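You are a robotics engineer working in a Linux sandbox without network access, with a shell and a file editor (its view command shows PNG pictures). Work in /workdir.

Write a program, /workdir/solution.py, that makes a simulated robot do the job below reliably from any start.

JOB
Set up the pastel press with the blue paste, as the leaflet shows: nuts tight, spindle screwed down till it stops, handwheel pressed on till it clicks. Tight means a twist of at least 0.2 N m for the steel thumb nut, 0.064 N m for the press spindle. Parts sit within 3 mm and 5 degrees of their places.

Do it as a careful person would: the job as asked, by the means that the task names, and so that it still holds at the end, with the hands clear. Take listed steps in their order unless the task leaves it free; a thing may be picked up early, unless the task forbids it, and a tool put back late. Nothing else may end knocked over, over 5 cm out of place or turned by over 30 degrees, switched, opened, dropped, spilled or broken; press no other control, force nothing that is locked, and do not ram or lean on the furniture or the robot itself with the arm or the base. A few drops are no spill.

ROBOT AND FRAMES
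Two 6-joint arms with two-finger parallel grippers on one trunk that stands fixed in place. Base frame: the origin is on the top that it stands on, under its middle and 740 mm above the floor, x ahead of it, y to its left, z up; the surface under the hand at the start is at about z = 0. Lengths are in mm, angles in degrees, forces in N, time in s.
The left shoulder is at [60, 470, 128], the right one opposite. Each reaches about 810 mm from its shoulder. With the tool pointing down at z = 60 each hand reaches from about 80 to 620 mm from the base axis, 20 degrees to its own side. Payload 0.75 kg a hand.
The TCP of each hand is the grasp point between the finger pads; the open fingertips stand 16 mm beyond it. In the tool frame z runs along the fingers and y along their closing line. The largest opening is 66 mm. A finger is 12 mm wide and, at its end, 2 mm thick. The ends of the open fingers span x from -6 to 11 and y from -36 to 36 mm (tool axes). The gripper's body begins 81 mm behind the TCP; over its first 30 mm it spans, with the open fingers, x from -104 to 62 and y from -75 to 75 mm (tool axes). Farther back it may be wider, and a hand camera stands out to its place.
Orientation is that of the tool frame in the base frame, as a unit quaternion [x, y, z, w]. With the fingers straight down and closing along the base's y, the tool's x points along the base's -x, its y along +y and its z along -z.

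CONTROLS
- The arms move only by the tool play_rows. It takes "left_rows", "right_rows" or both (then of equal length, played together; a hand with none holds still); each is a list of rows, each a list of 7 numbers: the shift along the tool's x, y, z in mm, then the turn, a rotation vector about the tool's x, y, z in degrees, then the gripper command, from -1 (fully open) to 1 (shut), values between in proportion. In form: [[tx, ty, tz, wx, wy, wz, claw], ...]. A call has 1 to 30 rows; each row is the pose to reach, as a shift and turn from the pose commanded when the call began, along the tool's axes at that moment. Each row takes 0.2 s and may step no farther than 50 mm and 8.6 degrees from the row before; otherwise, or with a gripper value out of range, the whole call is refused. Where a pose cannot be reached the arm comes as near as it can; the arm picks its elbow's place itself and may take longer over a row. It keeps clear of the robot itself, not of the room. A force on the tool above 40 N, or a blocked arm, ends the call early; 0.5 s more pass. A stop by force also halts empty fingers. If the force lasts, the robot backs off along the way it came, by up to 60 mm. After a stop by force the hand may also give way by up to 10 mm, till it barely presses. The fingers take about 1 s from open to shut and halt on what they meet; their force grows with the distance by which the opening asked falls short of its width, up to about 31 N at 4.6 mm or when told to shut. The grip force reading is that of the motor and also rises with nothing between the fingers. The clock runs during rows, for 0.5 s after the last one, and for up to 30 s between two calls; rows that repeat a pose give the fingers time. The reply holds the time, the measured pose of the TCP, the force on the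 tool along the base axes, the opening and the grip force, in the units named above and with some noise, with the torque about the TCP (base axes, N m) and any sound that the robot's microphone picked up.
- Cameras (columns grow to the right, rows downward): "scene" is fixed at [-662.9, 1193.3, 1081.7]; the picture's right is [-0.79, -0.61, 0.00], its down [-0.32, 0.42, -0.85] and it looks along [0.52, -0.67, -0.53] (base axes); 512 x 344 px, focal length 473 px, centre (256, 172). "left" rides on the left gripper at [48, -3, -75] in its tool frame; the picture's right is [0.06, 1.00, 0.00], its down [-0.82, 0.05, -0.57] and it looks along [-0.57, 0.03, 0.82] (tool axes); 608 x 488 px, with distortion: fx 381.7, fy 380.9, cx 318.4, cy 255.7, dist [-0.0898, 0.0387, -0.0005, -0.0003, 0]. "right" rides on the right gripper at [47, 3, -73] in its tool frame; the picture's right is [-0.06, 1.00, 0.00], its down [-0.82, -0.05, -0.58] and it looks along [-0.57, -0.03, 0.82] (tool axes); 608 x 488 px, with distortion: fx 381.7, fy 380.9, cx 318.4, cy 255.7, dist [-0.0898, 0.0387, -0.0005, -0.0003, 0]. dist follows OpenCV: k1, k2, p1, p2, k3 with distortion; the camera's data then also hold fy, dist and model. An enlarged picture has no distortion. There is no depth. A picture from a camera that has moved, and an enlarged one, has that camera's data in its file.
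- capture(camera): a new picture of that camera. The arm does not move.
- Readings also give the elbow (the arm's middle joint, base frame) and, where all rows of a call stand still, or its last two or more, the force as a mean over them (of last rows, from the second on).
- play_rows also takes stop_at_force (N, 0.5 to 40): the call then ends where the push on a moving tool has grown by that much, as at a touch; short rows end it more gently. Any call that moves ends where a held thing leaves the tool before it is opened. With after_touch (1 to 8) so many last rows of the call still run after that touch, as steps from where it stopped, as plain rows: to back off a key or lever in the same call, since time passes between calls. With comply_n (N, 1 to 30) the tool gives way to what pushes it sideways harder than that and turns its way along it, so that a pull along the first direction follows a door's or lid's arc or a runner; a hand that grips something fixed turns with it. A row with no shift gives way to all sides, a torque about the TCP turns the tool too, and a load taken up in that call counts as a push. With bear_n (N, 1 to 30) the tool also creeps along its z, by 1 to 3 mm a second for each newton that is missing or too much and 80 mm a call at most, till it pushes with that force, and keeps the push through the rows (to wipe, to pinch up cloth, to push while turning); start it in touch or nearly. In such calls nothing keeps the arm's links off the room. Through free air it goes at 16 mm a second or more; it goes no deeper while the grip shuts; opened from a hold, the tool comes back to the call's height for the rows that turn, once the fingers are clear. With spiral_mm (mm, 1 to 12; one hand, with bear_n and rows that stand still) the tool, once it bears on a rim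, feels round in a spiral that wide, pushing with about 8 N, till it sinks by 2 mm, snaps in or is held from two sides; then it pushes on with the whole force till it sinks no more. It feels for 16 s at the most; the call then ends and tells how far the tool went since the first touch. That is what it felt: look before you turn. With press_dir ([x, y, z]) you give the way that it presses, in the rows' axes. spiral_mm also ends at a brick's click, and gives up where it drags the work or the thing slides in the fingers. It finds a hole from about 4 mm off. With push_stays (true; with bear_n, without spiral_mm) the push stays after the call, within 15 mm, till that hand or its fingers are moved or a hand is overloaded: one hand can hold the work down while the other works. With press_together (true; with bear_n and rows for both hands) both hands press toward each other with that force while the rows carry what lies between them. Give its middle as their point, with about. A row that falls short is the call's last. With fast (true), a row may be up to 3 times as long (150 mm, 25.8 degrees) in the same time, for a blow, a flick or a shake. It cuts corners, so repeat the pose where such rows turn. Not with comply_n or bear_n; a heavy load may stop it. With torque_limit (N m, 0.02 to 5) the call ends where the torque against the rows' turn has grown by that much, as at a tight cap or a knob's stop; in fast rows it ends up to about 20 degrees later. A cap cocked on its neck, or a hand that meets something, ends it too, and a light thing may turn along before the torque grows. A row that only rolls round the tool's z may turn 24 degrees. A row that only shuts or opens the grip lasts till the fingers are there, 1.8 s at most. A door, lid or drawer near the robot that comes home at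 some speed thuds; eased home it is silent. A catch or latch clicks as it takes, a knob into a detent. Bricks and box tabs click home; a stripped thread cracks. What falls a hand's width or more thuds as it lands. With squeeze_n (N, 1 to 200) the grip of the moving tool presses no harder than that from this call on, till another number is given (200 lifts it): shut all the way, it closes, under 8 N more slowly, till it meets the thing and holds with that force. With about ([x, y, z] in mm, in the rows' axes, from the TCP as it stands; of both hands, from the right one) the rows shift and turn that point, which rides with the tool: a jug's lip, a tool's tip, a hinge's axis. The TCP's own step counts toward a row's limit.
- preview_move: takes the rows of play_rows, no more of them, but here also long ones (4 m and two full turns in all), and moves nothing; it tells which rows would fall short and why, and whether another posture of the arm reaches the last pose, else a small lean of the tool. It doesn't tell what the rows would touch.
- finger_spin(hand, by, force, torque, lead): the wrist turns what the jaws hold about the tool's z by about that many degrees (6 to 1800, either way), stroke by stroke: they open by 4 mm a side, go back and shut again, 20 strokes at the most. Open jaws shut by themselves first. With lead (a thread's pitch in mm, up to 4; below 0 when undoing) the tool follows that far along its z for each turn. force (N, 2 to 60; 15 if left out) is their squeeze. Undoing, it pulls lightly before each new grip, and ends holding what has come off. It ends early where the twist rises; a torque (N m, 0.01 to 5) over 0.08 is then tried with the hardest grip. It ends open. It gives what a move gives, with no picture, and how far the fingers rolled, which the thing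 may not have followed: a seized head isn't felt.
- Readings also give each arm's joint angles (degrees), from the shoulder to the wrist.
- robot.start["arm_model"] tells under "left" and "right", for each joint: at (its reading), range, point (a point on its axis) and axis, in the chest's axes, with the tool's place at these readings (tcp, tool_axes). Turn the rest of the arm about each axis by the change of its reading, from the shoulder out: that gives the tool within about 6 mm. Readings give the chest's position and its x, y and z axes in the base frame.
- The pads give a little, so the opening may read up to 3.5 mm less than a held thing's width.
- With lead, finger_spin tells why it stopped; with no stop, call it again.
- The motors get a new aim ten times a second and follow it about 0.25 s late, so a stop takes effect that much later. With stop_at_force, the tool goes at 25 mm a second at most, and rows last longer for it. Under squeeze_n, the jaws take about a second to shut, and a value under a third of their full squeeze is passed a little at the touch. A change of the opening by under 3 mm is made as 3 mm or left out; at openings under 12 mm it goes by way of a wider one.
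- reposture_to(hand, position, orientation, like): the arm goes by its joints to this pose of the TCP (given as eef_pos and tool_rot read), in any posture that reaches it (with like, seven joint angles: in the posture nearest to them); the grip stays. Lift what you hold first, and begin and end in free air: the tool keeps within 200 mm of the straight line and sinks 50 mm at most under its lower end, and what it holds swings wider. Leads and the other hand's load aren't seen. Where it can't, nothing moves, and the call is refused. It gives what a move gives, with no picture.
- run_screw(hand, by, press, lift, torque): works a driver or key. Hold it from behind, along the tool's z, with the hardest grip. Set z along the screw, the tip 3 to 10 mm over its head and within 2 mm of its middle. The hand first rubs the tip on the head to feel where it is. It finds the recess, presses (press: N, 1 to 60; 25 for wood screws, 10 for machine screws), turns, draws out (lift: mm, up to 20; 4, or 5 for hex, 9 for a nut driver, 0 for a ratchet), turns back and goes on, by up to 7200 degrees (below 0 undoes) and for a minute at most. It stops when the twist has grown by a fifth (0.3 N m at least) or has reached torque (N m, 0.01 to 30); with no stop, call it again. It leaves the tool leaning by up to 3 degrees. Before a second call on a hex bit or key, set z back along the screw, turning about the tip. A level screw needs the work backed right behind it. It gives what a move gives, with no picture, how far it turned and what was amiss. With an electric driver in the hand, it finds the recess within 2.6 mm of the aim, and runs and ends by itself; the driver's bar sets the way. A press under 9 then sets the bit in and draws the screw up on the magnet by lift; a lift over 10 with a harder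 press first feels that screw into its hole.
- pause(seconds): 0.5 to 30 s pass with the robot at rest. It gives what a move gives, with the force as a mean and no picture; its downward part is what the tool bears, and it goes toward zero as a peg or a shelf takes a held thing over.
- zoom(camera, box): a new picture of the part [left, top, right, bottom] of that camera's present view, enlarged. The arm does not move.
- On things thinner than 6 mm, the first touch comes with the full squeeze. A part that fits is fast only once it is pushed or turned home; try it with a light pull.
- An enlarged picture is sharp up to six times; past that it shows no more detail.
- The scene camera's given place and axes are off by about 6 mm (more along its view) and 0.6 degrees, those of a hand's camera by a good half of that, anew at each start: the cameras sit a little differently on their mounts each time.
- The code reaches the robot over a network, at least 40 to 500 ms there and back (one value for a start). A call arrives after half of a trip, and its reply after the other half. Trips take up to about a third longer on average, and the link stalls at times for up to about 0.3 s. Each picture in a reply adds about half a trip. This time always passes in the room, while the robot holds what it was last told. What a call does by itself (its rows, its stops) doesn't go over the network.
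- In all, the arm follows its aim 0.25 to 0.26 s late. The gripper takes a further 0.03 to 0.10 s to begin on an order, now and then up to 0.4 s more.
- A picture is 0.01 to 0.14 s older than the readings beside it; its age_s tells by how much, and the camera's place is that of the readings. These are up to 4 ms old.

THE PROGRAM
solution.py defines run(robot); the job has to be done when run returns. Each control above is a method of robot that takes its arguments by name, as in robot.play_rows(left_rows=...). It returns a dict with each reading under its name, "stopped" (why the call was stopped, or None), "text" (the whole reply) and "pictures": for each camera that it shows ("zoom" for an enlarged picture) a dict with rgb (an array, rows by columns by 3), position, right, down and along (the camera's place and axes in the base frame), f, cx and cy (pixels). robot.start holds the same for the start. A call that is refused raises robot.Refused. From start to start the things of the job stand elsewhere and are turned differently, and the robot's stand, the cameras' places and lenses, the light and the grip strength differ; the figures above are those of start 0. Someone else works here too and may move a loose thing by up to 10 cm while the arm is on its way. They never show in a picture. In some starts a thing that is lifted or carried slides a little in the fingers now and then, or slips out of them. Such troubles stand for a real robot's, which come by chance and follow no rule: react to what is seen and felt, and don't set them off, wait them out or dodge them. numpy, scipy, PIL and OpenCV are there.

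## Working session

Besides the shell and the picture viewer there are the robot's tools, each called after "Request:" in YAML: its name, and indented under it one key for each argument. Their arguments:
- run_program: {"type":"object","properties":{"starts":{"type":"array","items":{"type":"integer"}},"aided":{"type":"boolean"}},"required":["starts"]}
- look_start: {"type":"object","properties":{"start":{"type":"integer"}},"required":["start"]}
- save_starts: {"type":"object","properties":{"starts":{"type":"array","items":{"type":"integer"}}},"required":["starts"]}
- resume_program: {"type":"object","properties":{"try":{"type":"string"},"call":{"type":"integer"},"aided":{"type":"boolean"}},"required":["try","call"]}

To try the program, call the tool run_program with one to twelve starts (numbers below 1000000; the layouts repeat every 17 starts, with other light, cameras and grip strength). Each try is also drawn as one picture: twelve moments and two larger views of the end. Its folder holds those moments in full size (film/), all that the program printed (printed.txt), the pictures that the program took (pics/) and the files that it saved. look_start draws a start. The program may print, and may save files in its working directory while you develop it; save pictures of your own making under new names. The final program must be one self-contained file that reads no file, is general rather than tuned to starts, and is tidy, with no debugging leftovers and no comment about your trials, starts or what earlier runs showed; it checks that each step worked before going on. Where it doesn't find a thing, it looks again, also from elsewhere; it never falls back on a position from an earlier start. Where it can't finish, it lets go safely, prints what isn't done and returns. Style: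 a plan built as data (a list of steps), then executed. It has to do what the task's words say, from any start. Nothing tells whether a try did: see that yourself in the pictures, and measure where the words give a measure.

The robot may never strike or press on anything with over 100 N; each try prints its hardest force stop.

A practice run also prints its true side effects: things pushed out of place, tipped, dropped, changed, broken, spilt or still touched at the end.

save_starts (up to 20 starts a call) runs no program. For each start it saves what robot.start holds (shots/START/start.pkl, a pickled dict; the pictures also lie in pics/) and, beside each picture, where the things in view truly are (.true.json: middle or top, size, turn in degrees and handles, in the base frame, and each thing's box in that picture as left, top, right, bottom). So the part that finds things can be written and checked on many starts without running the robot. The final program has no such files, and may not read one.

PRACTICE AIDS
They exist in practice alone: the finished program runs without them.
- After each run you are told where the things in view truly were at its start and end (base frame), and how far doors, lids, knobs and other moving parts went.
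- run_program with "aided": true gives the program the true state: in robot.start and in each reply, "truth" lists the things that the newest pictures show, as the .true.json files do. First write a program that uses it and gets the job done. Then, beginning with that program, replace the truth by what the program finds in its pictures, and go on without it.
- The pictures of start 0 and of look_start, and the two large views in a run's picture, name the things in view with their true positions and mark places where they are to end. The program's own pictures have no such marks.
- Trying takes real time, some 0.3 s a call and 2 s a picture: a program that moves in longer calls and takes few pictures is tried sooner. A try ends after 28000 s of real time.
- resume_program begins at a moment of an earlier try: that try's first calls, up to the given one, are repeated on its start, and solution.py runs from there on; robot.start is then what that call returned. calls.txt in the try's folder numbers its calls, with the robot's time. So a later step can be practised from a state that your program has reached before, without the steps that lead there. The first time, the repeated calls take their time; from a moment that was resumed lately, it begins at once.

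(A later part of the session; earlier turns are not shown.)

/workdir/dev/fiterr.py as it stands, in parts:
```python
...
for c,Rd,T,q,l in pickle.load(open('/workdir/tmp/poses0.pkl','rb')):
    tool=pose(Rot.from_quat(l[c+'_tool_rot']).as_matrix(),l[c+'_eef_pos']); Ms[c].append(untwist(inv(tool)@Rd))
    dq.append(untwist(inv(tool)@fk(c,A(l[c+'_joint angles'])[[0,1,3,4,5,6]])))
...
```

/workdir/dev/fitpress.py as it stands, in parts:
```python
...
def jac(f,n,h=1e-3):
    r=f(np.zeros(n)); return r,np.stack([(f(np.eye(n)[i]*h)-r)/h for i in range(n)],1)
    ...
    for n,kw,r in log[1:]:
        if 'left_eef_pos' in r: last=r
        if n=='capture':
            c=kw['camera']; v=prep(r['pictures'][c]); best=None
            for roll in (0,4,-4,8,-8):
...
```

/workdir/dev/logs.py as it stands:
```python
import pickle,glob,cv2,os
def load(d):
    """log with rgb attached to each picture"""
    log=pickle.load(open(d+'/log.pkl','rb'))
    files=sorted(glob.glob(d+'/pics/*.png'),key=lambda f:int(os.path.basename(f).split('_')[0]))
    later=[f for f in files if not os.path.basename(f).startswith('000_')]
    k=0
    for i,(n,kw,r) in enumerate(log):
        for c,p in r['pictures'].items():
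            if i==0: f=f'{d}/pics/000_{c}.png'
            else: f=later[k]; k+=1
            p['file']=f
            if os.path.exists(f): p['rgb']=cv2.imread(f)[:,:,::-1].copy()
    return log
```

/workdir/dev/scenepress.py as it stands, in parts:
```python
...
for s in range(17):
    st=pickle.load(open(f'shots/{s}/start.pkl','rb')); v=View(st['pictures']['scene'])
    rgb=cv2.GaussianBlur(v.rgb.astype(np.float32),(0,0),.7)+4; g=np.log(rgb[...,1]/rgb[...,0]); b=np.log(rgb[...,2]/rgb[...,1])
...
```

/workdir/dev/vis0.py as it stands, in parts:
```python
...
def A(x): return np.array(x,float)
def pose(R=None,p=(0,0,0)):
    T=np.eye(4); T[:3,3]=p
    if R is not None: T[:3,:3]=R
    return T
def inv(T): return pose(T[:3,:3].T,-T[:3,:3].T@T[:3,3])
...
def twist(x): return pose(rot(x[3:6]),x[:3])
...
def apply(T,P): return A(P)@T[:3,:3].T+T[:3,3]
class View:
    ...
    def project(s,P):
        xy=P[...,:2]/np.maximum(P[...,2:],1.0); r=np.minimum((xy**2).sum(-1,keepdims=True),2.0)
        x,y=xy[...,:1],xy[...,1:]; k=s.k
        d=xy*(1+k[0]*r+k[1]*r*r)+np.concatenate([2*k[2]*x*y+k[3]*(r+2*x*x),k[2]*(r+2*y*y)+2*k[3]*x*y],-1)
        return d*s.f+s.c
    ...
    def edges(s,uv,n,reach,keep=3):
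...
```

View /workdir/tmp/a.png

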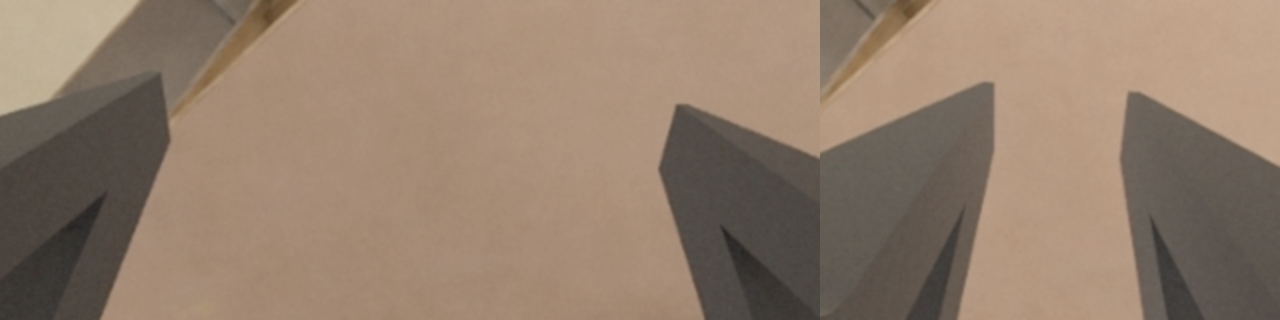

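```bash
cd /workdir; cat > dev/fitfinger.py <<'E'
import sys,pickle
sys.path.insert(0,'dev')
from fitpress import *
np.set_printoptions(suppress=True,linewidth=200,precision=2)
MN={'left':twist(A([47.93,-2.85,-74.59,-28.08,-26.5,83.7])),'right':None}
def rd(r,c): return pose(Rot.from_quat(r[c+'_tool_rot']).as_matrix(),r[c+'_eef_pos'])
obs=[]
for s in range(17):
    st=pickle.load(open(f'shots/{s}/start.pkl','rb'))
    for k,c in enumerate(('left','right')):
        v=View(st['pictures'][c]); M=inv(rd(st,c))@v.read; obs.append((2*s+k,v,M,66.1))
        if s<4: print(s,c,M[:3,3])
for n,kw,r in load('runs/007_start0'):
    if 'left_width' in r: last=r
    if n=='capture' and 5<last[kw['camera']+'_width']<60:
        c=kw['camera']; k=int(c=='right'); obs.append((k,View(r['pictures'][c]),obs[k][2],last[c+'_width']))
def fm(D,w):
    xa,xb,z,ya,yo,dx,dy,ex,ey=D; P=[];t=[]
    for sg in(1,-1):
        for a,b,n in(([xa-1,ya,z],[xb+1,ya,z],10),([xa+dx*2,yo+dy*2,z-2],[xa+dx*22,yo+dy*22,z-22],16),([xb-ex*2,ya+ey*2,z-2],[xb-ex*40,ya+ey*40,z-40],20)):
            a,b=(A(a)+[0,w/2,0])*[1,sg,1],(A(b)+[0,w/2,0])*[1,sg,1]; P.append(a+np.linspace(0,1,n)[:,None]*(b-a)); t.append(np.tile((b-a)/np.linalg.norm(b-a),(n,1)))
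    return np.vstack(P),np.vstack(t)
D0=A([6,-6,16,0,2,.32,.38,.32,.04]); sD=A([3,3,3,.3,1,.2,.2,.2,.1]); D=D0.copy(); X=np.zeros((34,6))
prior=np.zeros((34,6)); sP=np.tile([3,3,5,.35,.35,.35],(34,1)); prior[0]=[.3,-4.2,0,0,-.1,-.15]; prior[1]=[-.8,0,-10,.4,.05,-.1]; sP[:2]=[.4,1,1.5,.1,.1,.35]; X[:]=prior
for it,reach in enumerate((30,20,14,10,6,4,3,2,2)):
    n=9+34*6; H=np.diag(np.r_[sD,sP.ravel()]**-2.); g=H@np.r_[D-D0,(X-prior).ravel()]; E=[]
    for k,v,M,w in obs:
        P,t=fm(D,w); Ti=inv(M@twist(X[k])); uv=v.project(apply(Ti,P)); nn=(v.project(apply(Ti,P+.1*t))-uv)[:,::-1]*[1,-1]; nn/=np.linalg.norm(nn,axis=1)[:,None]
        off,st=v.edges(uv,nn,reach,1); hit=uv+off*nn
        r,J=jac(lambda x:((v.project(apply(inv(M@twist(X[k]+x[9:])),fm(D+x[:9],w)[0]))-hit)*nn).sum(1),15,1e-4)
        wt=np.clip(st[:,0]/12,0,1)**2/(1+(r/(reach/3))**2)**2/(reach/4)**2; i=np.r_[:9,9+6*k:15+6*k]; H[np.ix_(i,i)]+=J.T@(wt[:,None]*J); g[i]+=J.T@(wt*r); E.append(np.median(np.abs(r)))
    x=-np.linalg.solve(H,g); D+=x[:9]; X+=x[9:].reshape(-1,6)
print(np.array2string(D,precision=3),A(E)); print(X[:2],X.mean(0),X.std(0),np.abs(X).max(0))
E
python3 dev/fitfinger.py
```

```text
0 left [ 48.14  -3.   -74.64]
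0 right [ 46.61   3.14 -73.14]
1 left [ 48.05  -2.95 -74.65]
1 right [ 48.14   2.9  -74.65]
2 left [ 47.9   -2.95 -74.74]
2 right [ 47.99   2.89 -75.13]
3 left [ 47.64  -2.75 -74.85]
3 right [ 48.04   2.69 -75.05]
[ 8.591 -1.238 16.295 -0.123  2.065  0.205  0.426  0.361  0.101] [0.09 0.1  0.08 0.05 0.06 0.08 0.58 0.05 0.06 0.04 0.05 0.05 0.07 0.06 0.05 0.04 0.06 0.05 0.06 0.05 0.05 0.07 0.05 0.05 0.04 0.05 0.04 0.05 0.07 0.05 0.05 0.24 0.05 0.05 0.14 0.09 0.11 0.08 0.12
 0.15]
[[  0.06  -4.29   0.86   0.03   0.04  -0.4 ]
 [ -1.08  -0.23 -10.19   0.44  -0.1    0.08]] [-0.11  0.12 -0.19 -0.05 -0.04 -0.02] [1.82 2.27 3.92 0.17 0.3  0.2 ] [ 3.82  4.89 10.19  0.44  0.63  0.53]
```

```bash
cd /workdir; mkdir -p src; cat > src/00_head.py <<'E'
"""Set up the pastel press with the blue paste, in the leaflet's order.

The arms' readings are off by degrees, so both arms are first calibrated on the press itself.
Every part is then found by colour, measured by fitting its outline, and put in place by the
steps listed in PLAN. Lengths are in mm, angles in degrees, poses are 4 x 4 matrices.
"""
from collections import namedtuple
from dataclasses import dataclass, field

import cv2
import numpy as np
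from scipy.spatial.transform import Rotation


class Trouble(Exception):
    """Something did not go as intended; the step may be tried again."""


# ---------------------------------------------------------------- geometry

UP = np.array([0.0, 0.0, 1.0])
norm = np.linalg.norm


def vec(*values):
    return np.array(values, float)


def pose(R=None, p=(0, 0, 0)):
    T = np.eye(4)
    T[:3, 3] = p
    if R is not None:
        T[:3, :3] = R
    return T


def shift(x, y, z):
    return pose(None, (x, y, z))


def turn(x, y, z):
    return pose(cv2.Rodrigues(np.radians(vec(x, y, z)))[0])


def twist(x):
    return shift(*x[:3]) @ turn(*x[3:])


def untwist(T):
    return np.r_[T[:3, 3], Rotation.from_matrix(T[:3, :3]).as_rotvec(degrees=True)]


def inv(T):
    return pose(T[:3, :3].T, -T[:3, :3].T @ T[:3, 3])


def apply(T, points):
    return np.asarray(points, float) @ T[:3, :3].T + T[:3, 3]


def flat(x, y, yaw, z=0.0):
    return shift(x, y, z) @ turn(0, 0, yaw)


def raised(T, height):
    return shift(0, 0, height) @ T


def heading(direction):
    return np.degrees(np.arctan2(direction[1], direction[0]))


def tilt(T):
    return np.degrees(np.arccos(np.clip(T[2, 2], -1, 1)))


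def wrap(angle, period=360.0):
    return (angle + period / 2) % period - period / 2


def between(start, end, share):
    """The pose that lies the given share of the straight way from start to end."""
    return start @ twist(untwist(inv(start) @ end) * share)


E
cat > src/10_shapes.py <<'E'
# ---------------------------------------------------------------- shapes

def edge_line(a, b, step):
    a, b = np.asarray(a, float), np.asarray(b, float)
    n = max(2, int(norm(b - a) / step))
    return a + ((np.arange(n) + 0.5) / n)[:, None] * (b - a), np.tile((b - a) / norm(b - a), (n, 1))


def edge_circle(x, y, r, z, step):
    a = np.linspace(0, 2 * np.pi, max(12, int(2 * np.pi * r / step)), endpoint=False)
    return np.c_[x + r * np.cos(a), y + r * np.sin(a), z + 0 * a], np.c_[-np.sin(a), np.cos(a), 0 * a]


def crosses(planes, points, rays):
    """Which of the stretches points .. points + rays pass through the convex body n . p < d."""
    rate = rays @ planes[:, :3].T
    at = (planes[:, 3] - points @ planes[:, :3].T) / np.where(abs(rate) < 1e-9, 1e-9, rate)
    return np.where(rate <= -1e-9, at, 0).max(1, initial=0) < np.where(rate > -1e-9, at, 1).min(1, initial=1)


@dataclass(frozen=True)
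class Drum:
    """An upright cylinder. Its drawn edges: t(op rim), b(ottom rim), s(ides)."""
    r: float
    z0: float
    z1: float
    drawn: str = 'tbs'
    x: float = 0.0
    y: float = 0.0

    def edges(self, eye, step):
        lines = [edge_circle(self.x, self.y, self.r, z, step)
                 for letter, z in (('t', self.z1), ('b', self.z0)) if letter in self.drawn]
        away = eye[:2] - (self.x, self.y)
        if 's' in self.drawn and norm(away) > self.r * 1.05:
            for sign in (1, -1):
                a = np.arctan2(away[1], away[0]) + sign * np.arccos(self.r / norm(away))
                x, y = self.x + self.r * np.cos(a), self.y + self.r * np.sin(a)
                lean = norm(away) / norm(eye - (self.x, self.y, self.z1))
                lines.append(edge_line((x, y, self.z0), (x, y, self.z1), step / lean))
        return lines

    def hides(self, points, rays):
        if self.z1 - self.z0 < 0.7:
            return np.zeros(len(points), bool)
        off = points[:, :2] - (self.x, self.y)
        a, b = (rays[:, :2] ** 2).sum(1) + 1e-9, (off * rays[:, :2]).sum(1)
        root = np.sqrt(np.maximum(b * b - a * ((off ** 2).sum(1) - (self.r - 0.3) ** 2), 0))
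        ends = (vec(self.z0 + 0.3, self.z1 - 0.3) - points[:, 2:]) / (rays[:, 2:] + 1e-9)
        enter, leave = np.maximum((-b - root) / a, ends.min(1)), np.minimum((-b + root) / a, ends.max(1))
        return np.maximum(enter, 0) < np.minimum(leave, 1)

    def bounds(self):
        """Middle, half sizes and the radius by which the outline is rounded."""
        return vec(self.x, self.y, (self.z0 + self.z1) / 2), vec(0, 0, (self.z1 - self.z0) / 2), self.r

    def hull(self):
        levels = np.linspace(self.z0, self.z1, 2 + int((self.z1 - self.z0) / 18))
        return np.vstack([edge_circle(self.x, self.y, self.r, z, 14)[0] for z in levels])


@dataclass(frozen=True)
class Block:
    """A box. Its drawn edges: t(op), b(ottom), s(ides), or the o(utline) of a box with rounded edges."""
    x0: float
    x1: float
    y0: float
    y1: float
    z0: float
    z1: float
    drawn: str = 'tbs'

    def corners(self):
        return np.array([(self.x0, self.y0), (self.x1, self.y0), (self.x1, self.y1), (self.x0, self.y1)], float)

    def edges(self, eye, step):
        lines = []
        for a, b in zip(self.corners(), np.roll(self.corners(), -1, 0)):
            along = (b - a) / norm(b - a)
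            if 's' in self.drawn:
                lines.append(edge_line((*a, self.z0), (*a, self.z1), step))
            levels = [vec(0, 0, z) for letter, z in (('t', self.z1), ('b', self.z0)) if letter in self.drawn]
            if 'o' in self.drawn:
                out, r = vec(along[1], -along[0]), 1.5
                before = (eye[:2] - a) @ out
                grazing = vec(eye[2], -before) / np.hypot(eye[2], before)
                levels.append(vec(*out * r * (grazing[0] - 1), (r if before > -r else self.z1 - r) + r * grazing[1]))
            lines += [edge_line(vec(*a + 3 * along, 0) + level, vec(*b - 3 * along, 0) + level, step)
                      for level in levels]
        return lines

    def hides(self, points, rays):
        reach = vec(self.x1, self.y1, self.z1, -self.x0, -self.y0, -self.z0) - 0.3
        return crosses(np.c_[np.r_[np.eye(3), -np.eye(3)], reach], points, rays)

    def bounds(self):
        low, high = vec(self.x0, self.y0, self.z0), vec(self.x1, self.y1, self.z1)
        return (low + high) / 2, (high - low) / 2, 0.0

    def hull(self):
        rim = np.vstack([np.linspace(a, b, 1 + int(norm(b - a) / 10), endpoint=False)
                         for a, b in zip(self.corners(), np.roll(self.corners(), -1, 0))])
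        return np.vstack([np.c_[rim, np.full(len(rim), z)] for z in (self.z0, self.z1)])


@dataclass(frozen=True)
class Finger:
    """One finger in the tool frame, at the given opening."""
    opening: float
    sign: int

    def edges(self, eye, step):
        ends = (((7.6, -0.12, 16.3), (-0.2, -0.12, 16.3)), ((9.0, 2.92, 14.3), (13.1, 11.44, -5.7)),
                ((-1.96, 0.08, 14.3), (-15.68, 3.92, -23.7)))
        return [edge_line(*(np.add(pair, (0, self.opening / 2, 0)) * (1, self.sign, 1)), 1.0) for pair in ends]

    def hides(self, points, rays):
        planes = np.array([(0, 0, 1, 17.2), (1, 0, 0.25, 13.5), (-1, 0, 0.361, 8.1), (0, -1, -0.1, -0.8),
                           (0, 1, 0.43, 10.0), (0, 0, -1, 60)])
        mirror = (1, self.sign, 1)
        return crosses(planes, points * mirror - (0, self.opening / 2, 0), rays * mirror)


def ring(r, z, x=0.0, y=0.0):
    return Drum(r, z, z, 't', x, y)


POST_Y, PLATE_Z, BRIDGE_Z, SHOULDER_Z, STUD_Z = 58.1, 8.0, 50.0, 156.0, 184.0

SHAPES = {
    'press': [Block(-90, 50.1, -95.1, 95.1, 0, 7.8, 'o'), Block(-38, 38, -73, 73, 0, 41, ''),
              Block(-40, 40, -75, 75, 40, 49.5, 't'), ring(11.4, 49.5),
              *[Drum(7.9, 49.5, SHOULDER_Z, 'ts', 0, y) for y in (-POST_Y, POST_Y)],
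              *[Drum(3.8, SHOULDER_Z, STUD_Z - 3, 's', 0, y) for y in (-POST_Y, POST_Y)],
              *[Drum(3, STUD_Z - 3, STUD_Z, '', 0, y) for y in (-POST_Y, POST_Y)],
              *[ring(4.15, 8.1, x, y) for x in (-78.1, 38.5) for y in (-84.2, 84.2)]],
    'tray': [Block(-55, 55, -25.5, 25.5, 0, 16, 't')],
    'die': [Drum(10, 0, 10, 's'), Drum(25, 10, 18), Drum(19.7, 18, 30), Drum(17.7, 30, 32, 't'), ring(10.6, 32)],
    'barrel': [Drum(25, 0, 70), ring(21, 70)],
    'slug': [Drum(16, 0, 3, ''), Drum(19, 3, 43), Drum(16, 43, 46, 't')],
    'piston': [Drum(17.5, 0, 2, ''), Drum(19.5, 2, 17.5), Drum(10, 17.5, 31.5, 'ts')],
    'yoke': [Block(-75, 75, -17, 17, 0, 16), Drum(13.5, 16, 22), ring(6.4, 22), ring(5, 16, -58), ring(5, 16, 58)],
    'nut': [Drum(13.2, 0, 15), ring(4.4, 15)],
    'spindle': [Drum(4.5, 0, 8, 's'), Drum(5.6, 8, 46, 's'), Drum(13.6, 46, 60), Drum(5, 60, 71.5, 's'),
                Drum(3.5, 71.5, 73, 't')],
    'handwheel': [Drum(28.6, 0, 18)],
    'holder': [Block(-25, 25, -25, 25, 0, 30), ring(7, 30)],
    'tub': [Drum(39, 0, 70, 's'), Drum(41, 70, 79, 'tb')],
}


@dataclass(eq=False)
class Thing:
    """Something in the room. state: 'fixed', 'loose' (on the table), 'held' or 'fitted' (on the press)."""
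    kind: str
    pose: np.ndarray
    state: str = 'loose'
    solids: list = field(default_factory=list)

    def __post_init__(self):
        self.solids = self.solids or SHAPES[self.kind]

    @property
    def at(self):
        return self.pose[:3, 3]


E
cat > src/20_kin.py <<'E'
# ---------------------------------------------------------------- arm model

SHOULDERS = {'left': vec(60, 470, 127.7), 'right': vec(60, -470, 127.7)}
LINKS = np.array([(0, 0, 0), (0, 0, 0), (59.55, 0, 300.1), (0, 0, 200), (0, 0, 100), (0, 0, 199.5)])
JOINT_AXES = (2, 1, 1, 2, 1, 2)
LOWEST, HIGHEST = vec(-170, -95, 27, -120, 14, -171), vec(170, 67, 168, 120, 124.5, 171)
LINK_MASSES = ((1, (20, 0, 200), 0.8), (2, (0, 0, 105), 0.3), (3, (0, 0, 50), 0.4), (5, (0, 0, -100), 0.9))


def link_frames(joints):
    """The six link frames (the last is the tool) about the shoulder, for each row of joint angles."""
    angles = np.radians(np.atleast_2d(joints))
    frames = np.tile(np.eye(4), (len(angles), 6, 1, 1))
    frames[:, :, :3, 3] = LINKS
    for i, axis in enumerate(JOINT_AXES):
        a, b = (axis + 1) % 3, (axis + 2) % 3
        frames[:, i, a, a] = frames[:, i, b, b] = np.cos(angles[:, i])
        frames[:, i, b, a], frames[:, i, a, b] = np.sin(angles[:, i]), -np.sin(angles[:, i])
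        if i:
            frames[:, i] = frames[:, i - 1] @ frames[:, i]
    return frames


def solve_joints(tools):
    """Joint angles, elbow up, for tool poses about the shoulder; out of reach the arm is left straight."""
    wrist = tools[:, :3, 3] - LINKS[5, 2] * tools[:, :3, 2]
    upper, lower, knee = norm(LINKS[2]), 300.0, np.arctan2(LINKS[2, 0], LINKS[2, 2])
    bend = np.arccos(np.clip(((wrist ** 2).sum(1) - upper ** 2 - lower ** 2) / (2 * upper * lower), -1, 1))
    joints = np.zeros((len(tools), 6))
    joints[:, 0] = np.arctan2(wrist[:, 1], wrist[:, 0])
    joints[:, 1] = (np.arctan2(norm(wrist[:, :2], axis=1), wrist[:, 2]) - knee
                    - np.arctan2(lower * np.sin(bend), upper + lower * np.cos(bend)))
    joints[:, 2] = bend + knee
    R = link_frames(np.degrees(joints))[:, 2, :3, :3].transpose(0, 2, 1) @ tools[:, :3, :3]
    joints[:, 3] = np.arctan2(R[:, 1, 2], R[:, 0, 2])
    joints[:, 4] = np.arccos(np.clip(R[:, 2, 2], -1, 1))
    joints[:, 5] = np.arctan2(R[:, 2, 1], -R[:, 2, 0])
    return np.degrees(joints)


def joint_room(joints):
    """Degrees left to the nearest joint limit; below zero where a posture cannot be taken."""
    return np.minimum(joints - LOWEST, HIGHEST - joints).min(-1)


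def turning_effect(axes, origins, point):
    """Columns of shift and turn of a point for one degree about each of the axes."""
    return np.c_[np.radians(np.cross(axes, point - origins)), axes].T


def frame_effect(frame, point):
    """Columns of shift and turn of a point for a unit twist of the frame that carries it."""
    return np.c_[np.r_[frame[:3, :3], np.zeros((3, 3))], turning_effect(frame[:3, :3].T, frame[:3, 3], point)]


def joint_effect(frames, point):
    return turning_effect(frames[range(6), :3, JOINT_AXES], frames[:, :3, 3], point)


def gravity_torques(joints):
    frames = link_frames(joints)
    torques = np.zeros((len(frames), 6))
    for link, centre, mass in LINK_MASSES:
        levers = (frames[:, link] @ vec(*centre, 1))[:, None, :3] - frames[:, :link + 1, :3, 3]
        axes = frames[:, range(link + 1), :3, JOINT_AXES[:link + 1]].transpose(1, 0, 2)
        torques[:, :link + 1] += (axes[..., 1] * levers[..., 0] - axes[..., 0] * levers[..., 1]) * mass * 9.81e-3
    return torques


class ArmModel:
    """Where tool and camera truly are for given motor angles.

    errors has a row each for joint zeros, sag per N m, joint scale, the arm's footing and the camera's mount.
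    """
    SPREAD = np.array([(1.5, 1, 1, 4, 2, 5), (0, .05, .1, .3, .3, 0), (.002,) * 6, (3, 4, 3, .2, .2, 0),
                       (2.2, 2.2, 4.5, .25, .25, .25)]) + 1e-6
    MIDDLE = vec(0, 10, 70, 0, 100, 0)

    def __init__(self, side, mount):
        self.shoulder = shift(*SHOULDERS[side])
        self.read_mount = mount
        self.errors = np.zeros((5, 6))

    @property
    def footing(self):
        return self.shoulder @ twist(self.errors[3])

    @property
    def mount(self):
        return self.read_mount @ twist(self.errors[4])

    def deflection(self, joints):
        return self.errors[0] + self.errors[1] * gravity_torques(joints) + self.errors[2] * (joints - self.MIDDLE)

    def frames(self, joints):
        return self.footing @ link_frames(joints + self.deflection(joints))

    def tool(self, joints):
        return self.frames(joints)[0, 5]

    def read_tool(self, joints):
        return self.shoulder @ link_frames(joints)[0, 5]

    def joints_for(self, tools):
        """Motor angles that truly bring the tool to a pose, or to each of many."""
        tools = np.asarray(tools)
        true = solve_joints(inv(self.footing) @ tools.reshape(-1, 4, 4))
        return (true - self.deflection(true - self.errors[0])).reshape(*tools.shape[:-2], 6)

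    def sharpened(self, joints, read_tool, trust=1.0):
        """Rounded joint readings, improved with the tool pose that was read."""
        joints, rounded = joints.copy(), joints
        weights = vec(1, 1, 1, 9, 9, 9)
        for _ in range(2):
            frames = self.shoulder @ link_frames(joints)[0]
            J = joint_effect(frames, frames[5, :3, 3])
            miss = np.r_[(read_tool - frames[5])[:3, 3], untwist(read_tool @ inv(frames[5]))[3:]]
            joints += np.linalg.solve(J.T * weights @ J + 9 * trust * np.eye(6),
                                      J.T @ (weights * miss) + 9 * trust * (rounded - joints))
        return joints

    def error_effect(self, joints, point, in_hand):
        """How a point that rides with the camera moves with each entry of errors."""
        frames = self.frames(joints)[0]
        J = joint_effect(frames, point)
        arm = np.c_[J, J * gravity_torques(joints), J * (joints - self.MIDDLE), frame_effect(self.footing, point)]
        return np.c_[arm * (not in_hand), frame_effect(frames[5] @ self.mount, point)]


E
cat > src/30_view.py <<'E'
# ---------------------------------------------------------------- pictures

Fit = namedtuple('Fit', 'pose weight slope score count')


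def ramp(value, low, high):
    return np.clip((value - low) / (high - low), 0, 1)


def sample(image, pixels, border=cv2.BORDER_REPLICATE):
    pixels = pixels.astype(np.float32)
    return cv2.remap(image, pixels[..., 0], pixels[..., 1], cv2.INTER_LINEAR, borderMode=border)


class View:
    """A picture from a hand camera, with the posture in which it was taken."""

    def __init__(self, picture, model, joints, opening):
        self.rgb, self.model, self.joints = picture['rgb'], model, joints
        self.focal = vec(picture['f'], picture.get('fy', picture['f']))
        self.centre = vec(picture['cx'], picture['cy']) - 0.5
        self.lens = np.array(picture.get('dist', np.zeros(5)), float)
        self.fingers = [Finger(opening, 1), Finger(opening, -1)]
        self.smooth = cv2.GaussianBlur(self.rgb.astype(np.float32), (0, 0), 0.7)
        self.lab = cv2.cvtColor(self.smooth / 255, cv2.COLOR_RGB2Lab)
        self.maps = {}

    @property
    def tool(self):
        return self.model.tool(self.joints)

    @property
    def camera(self):
        return self.tool @ self.model.mount

    def project(self, points):
        xy = points[..., :2] / np.maximum(points[..., 2:], 1.0)
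        r2 = np.minimum((xy ** 2).sum(-1, keepdims=True), 2.0)
        x, y = np.clip(xy[..., :1], -2, 2), np.clip(xy[..., 1:], -2, 2)
        k1, k2, p1, p2 = self.lens[:4]
        skew = np.concatenate([2 * p1 * x * y + p2 * (r2 + 2 * x * x), p1 * (r2 + 2 * y * y) + 2 * p2 * x * y], -1)
        return (xy * (1 + k1 * r2 + k2 * r2 * r2) + skew) * self.focal + self.centre

    def rays(self, pixels):
        K = np.array([(self.focal[0], 0, self.centre[0]), (0, self.focal[1], self.centre[1]), (0, 0, 1)])
        xy = cv2.undistortPoints(np.asarray(pixels, float).reshape(-1, 1, 2), K, self.lens).reshape(-1, 2)
        return np.c_[xy, np.ones(len(xy))]

    def sees(self, points, blockers):
        """Which points (camera frame) are in the picture and behind none of the (solids, pose) blockers."""
        pixels = self.project(points)
        seen = (points[:, 2] > 20) & (pixels > 4).all(1) & (pixels < np.subtract(self.rgb.shape[1::-1], 5)).all(1)
        for solids, place in blockers:
            back = inv(place)
            local = apply(back, points[seen])
            seen[seen] = ~np.any([solid.hides(local, back[:3, 3] - local) for solid in solids], 0)
        return seen

    def outline(self, solids, place, blockers):
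        """The visible edge points of a body at place (camera frame), with their pixels and normals."""
        step = max(0.6, 3.0 * norm(place[:3, 3]) / self.focal[0])
        lines = [line for solid in solids for line in solid.edges(inv(place)[:3, 3], step)]
        points, tangents = (np.vstack(column) for column in zip(*lines))
        own = [(solids, place)] if solids is not self.fingers else []
        seen = self.sees(apply(place, points), own + blockers)
        points, tangents = points[seen], tangents[seen]
        pixels = self.project(apply(place, points))
        normals = (self.project(apply(place, points + 0.1 * tangents)) - pixels)[:, ::-1] * (1, -1)
        return points, pixels, normals / (norm(normals, axis=1, keepdims=True) + 1e-12)

    def find_edges(self, pixels, normals, reach):
        """For each pixel, the distance along its normal to the likeliest edge, and how distinct that is."""
        steps = np.arange(-reach - 2, reach + 3)
        along = pixels[:, None] + steps[:, None] * normals[:, None]
        sideways = normals[:, None, ::-1] * (1.5, -1.5)
        profile = sum(sample(self.lab, along + k * sideways) for k in (-1, 0, 1)) / 3
        contrast = norm(profile[:, 2:] - profile[:, :-2], axis=-1)
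        a, b, c = contrast[:, :-2], contrast[:, 1:-1], contrast[:, 2:]
        peaks = np.where((b >= a) & (b > c), b, 0)
        offsets = steps[2:-2] + np.clip(0.5 * (a - c) / np.minimum(a - 2 * b + c, -1e-6), -0.5, 0.5)
        best = range(len(peaks)), (np.minimum(peaks, 12) * np.exp(-(offsets / reach) ** 2)).argmax(1)
        return offsets[best], ramp(peaks[best], 1.2, 6.0)

    def best_shift(self, pixels, normals, reach):
        """The shift in the picture, within reach, that lays an outline best on the edges."""
        steps = np.arange(-reach, reach + 0.1, 1.5)
        shifts = np.stack(np.meshgrid(steps, steps), -1).reshape(-1, 2)
        every = max(1, len(pixels) // 120)
        moved, across = pixels[::every] + shifts[:, None], 1.5 * normals[::every]
        contrast = norm(sample(self.lab, moved + across) - sample(self.lab, moved - across), axis=-1)
        return shifts[(np.minimum(contrast, 12).mean(1) * (1 - 0.1 * (shifts ** 2).sum(1) / reach ** 2)).argmax()]

    def edge_effect(self, place, points, normals):
        """How far each edge point moves along its normal (pixels) with a twist of its body."""
        seen = apply(place, points)
        pull = normals * self.focal / seen[:, 2:]
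        pull = np.c_[pull, -(pull * seen[:, :2]).sum(1) / seen[:, 2]] @ place[:3, :3]
        return np.c_[pull, np.radians(np.cross(points, pull))]

    def align(self, solids, guess, doubt, blockers):
        """Fit a body's outline to the picture, from a guess (camera frame) with covariance doubt."""
        firmness = np.linalg.inv(doubt + 1e-6 * np.eye(6))
        place, fit = guess, Fit(guess, np.zeros((6, 6)), np.zeros(6), 0.0, 0)
        points, pixels, normals = self.outline(solids, place, blockers)
        if len(points) < 12:
            return fit
        J = self.edge_effect(place, points, normals)
        spread = np.sqrt(np.percentile((J @ doubt * J).sum(1), 85))
        if spread > 1.5:
            move = normals @ self.best_shift(pixels, normals, min(3 * spread, 45))
            place = place @ twist(np.linalg.solve(J.T @ J * 4 / len(J) + firmness, J.T @ move * 4 / len(J)))
        for reach in [r for r in (12, 9, 6) if r < spread] + [4, 3, 2, 2]:
            points, pixels, normals = self.outline(solids, place, blockers)
            if len(points) < 12:
                break
            offsets, strength = self.find_edges(pixels, normals, reach)
            J, move = self.edge_effect(place, points, normals), np.zeros(6)
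            drift = firmness @ untwist(inv(guess) @ place)
            for scale in (0.6, 0.4, 0.3, 0.3):
                weights = strength / (1 + ((offsets - J @ move) / (scale * reach)) ** 2) ** 2 / (0.35 * reach) ** 2
                weight = J.T * weights @ J
                move = np.linalg.solve(weight + firmness, J.T @ (weights * offsets) - drift)
            place, misses = place @ twist(move), offsets - J @ move
            score = ((abs(misses) < 1.0) & (strength > 0.2)).mean()
            fit = Fit(place, weight, J.T @ (weights * misses), score, len(points))
        return fit

    def colour(self, name):
        """A map from 0 to 1 of where the picture has the named colour, judged against the table's own."""
        if not self.maps:
            self.maps = colour_maps(self.smooth, self.open_pixels())
        return self.maps[name]

    def open_pixels(self):
        """A map of where the picture shows the room and not the fingers."""
        height, width = self.rgb.shape[:2]
        grid = np.stack(np.meshgrid(np.arange(1.5, width, 4), np.arange(1.5, height, 4)), -1)
        far = apply(self.model.mount, self.rays(grid) * 300)
        hidden = np.any([finger.hides(far, self.model.mount[:3, 3] - far) for finger in self.fingers], 0)
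        hidden = cv2.resize(hidden.reshape(grid.shape[:2]).astype(np.uint8), (width, height))
        return 1 - cv2.dilate(hidden, np.ones((7, 7), np.uint8)).astype(np.float32)


def colour_maps(rgb, room):
    logs = np.log(rgb + 4)
    tones = np.stack([logs[..., 0] - logs[..., 1], logs[..., 2] - logs[..., 1], logs[..., 1]], -1)
    some = tones[::4, ::4][room[::4, ::4] > 0]
    table = vec(0.14, -0.29, 5.0)
    for width in (0.16, 0.1, 0.07):
        near = (norm(some[:, :2] - table[:2], axis=1) < width) & (some[:, 2] > 4.0)
        if near.sum() > 100:
            table = np.median(some[near], 0)
    red, blue, light = np.moveaxis(tones - table.astype(np.float32), -1, 0)
    neutral = ramp(blue - red, 0.14, 0.24) * ramp(blue, 0.6, 0.5) * ramp(red, -0.35, -0.25)
    maps = {
        'room': 1.0,
        'table': ramp(np.hypot(red, blue), 0.16, 0.1) * ramp(light, -0.9, -0.7),
        'green': ramp(red, -0.25, -0.38) * ramp(blue, 0.5, 0.4) * ramp(blue, 0.03, 0.1),
        'grey': neutral * ramp(light, -0.65, -0.45),
        'blue': ramp(blue, 0.55, 0.75),
        'red': ramp(red, 0.4, 0.6),
        'brass': ramp(blue, -0.35, -0.6) * ramp(red, 0.55, 0.4),
        'black': ramp(light, -0.6, -0.8) * ramp(blue - red, 0.03, 0.13) * ramp(blue, 0.6, 0.5) * ramp(red, -0.35, -0.25),
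        'wood': ramp(red, 0.05, 0.1) * ramp(red, 0.45, 0.35) * ramp(blue, -0.45, -0.3),
    }
    return {name: (value * room).astype(np.float32) for name, value in maps.items()}


E
cat > src/40_calib.py <<'E'
# ---------------------------------------------------------------- calibration

Sighting = namedtuple('Sighting', 'model joints thing pose weight slope')


class Calibration:
    """A joint estimate of both arms' errors and of where the things on the table stand.

    It is the least-squares fit to all sightings; one whose thing is None shows the arm's own fingers.
    """
    SCATTER = vec(0.2, 0.2, 0.25, 0.04, 0.04, 0.04)

    def __init__(self, models):
        self.models, self.things, self.sightings = list(models), [], []
        self.covariance = np.diag(np.tile(ArmModel.SPREAD.ravel() ** 2, 2))

    def predict(self, model, joints, thing):
        """Where the camera should see a thing, and how that changes with each unknown."""
        tool = model.tool(joints)
        place = tool if thing is None else thing.pose
        effect = np.zeros((6, 60 + 3 * len(self.things)))
        first = 30 * self.models.index(model)
        effect[:, first:first + 30] = -model.error_effect(joints, place[:3, 3], thing is None)
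        carrier = self.things[0] if thing is not None and thing.state == 'fitted' else thing
        if carrier in self.things:
            first = 60 + 3 * self.things.index(carrier)
            effect[:, first:first + 3] = frame_effect(shift(*carrier.at), place[:3, 3])[:, (0, 1, 5)]
        return inv(tool @ model.mount) @ place, np.kron(np.eye(2), place[:3, :3].T) @ effect

    def expect(self, view, thing):
        """Where a view should show a thing, with the covariance of that."""
        place, effect = self.predict(view.model, view.joints, thing)
        return place, effect @ self.covariance @ effect.T + np.diag(self.SCATTER ** 2) * 9

    def add(self, view, thing, fit):
        if thing is not None and thing not in self.things:
            self.things.append(thing)
        scatter = self.SCATTER * (1 if thing is None or thing.kind == 'press' else vec(2, 2, 6, 100, 100, 5))
        kept = np.eye(6) - fit.weight @ np.linalg.inv(fit.weight + np.diag(scatter ** -2.0))
        self.sightings.append(Sighting(view.model, view.joints, thing, fit.pose, kept @ fit.weight, kept @ fit.slope))
        self.solve()

    def forget(self, thing):
        """Keep what a thing has told about the arms, but no longer say where it is."""
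        if thing in self.things:
            stand_in = Thing(thing.kind, thing.pose)
            self.things[self.things.index(thing)] = stand_in
            self.sightings = [s._replace(thing=stand_in) if s.thing is thing else s for s in self.sightings]

    def solve(self):
        firmness = np.r_[np.tile(ArmModel.SPREAD.ravel() ** -2.0, 2), np.full(3 * len(self.things), 1e-3)]
        for index, thing in enumerate(self.things):
            if is_round(thing) and tilt(thing.pose) < 5:
                firmness[62 + 3 * index] = 1e6
        for iteration in range(8):
            normal = np.diag(firmness)
            pull = -firmness * np.r_[np.ravel([m.errors for m in self.models]), np.zeros(3 * len(self.things))]
            for s in self.sightings:
                place, effect = self.predict(s.model, s.joints, s.thing)
                miss = untwist(inv(s.pose) @ place)
                belief = 1 / (1 + miss @ s.weight @ miss / 40) if iteration > 1 or s is not self.sightings[-1] else 1
                normal += belief * effect.T @ s.weight @ effect
                pull += belief * effect.T @ (s.slope - s.weight @ miss)
            self.covariance = np.linalg.inv(normal)
            change = self.covariance @ pull
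            for model, part in zip(self.models, change[:60].reshape(2, 5, 6)):
                model.errors += part
            for thing, (x, y, yaw) in zip(self.things, change[60:].reshape(-1, 3)):
                thing.pose = shift(*thing.at) @ flat(x, y, yaw) @ pose(thing.pose[:3, :3])
            if iteration > 1 and abs(change).max() < 0.02:
                break


def is_round(thing):
    return isinstance(thing.solids[0], Drum)


E
```

```text
(no output)
```

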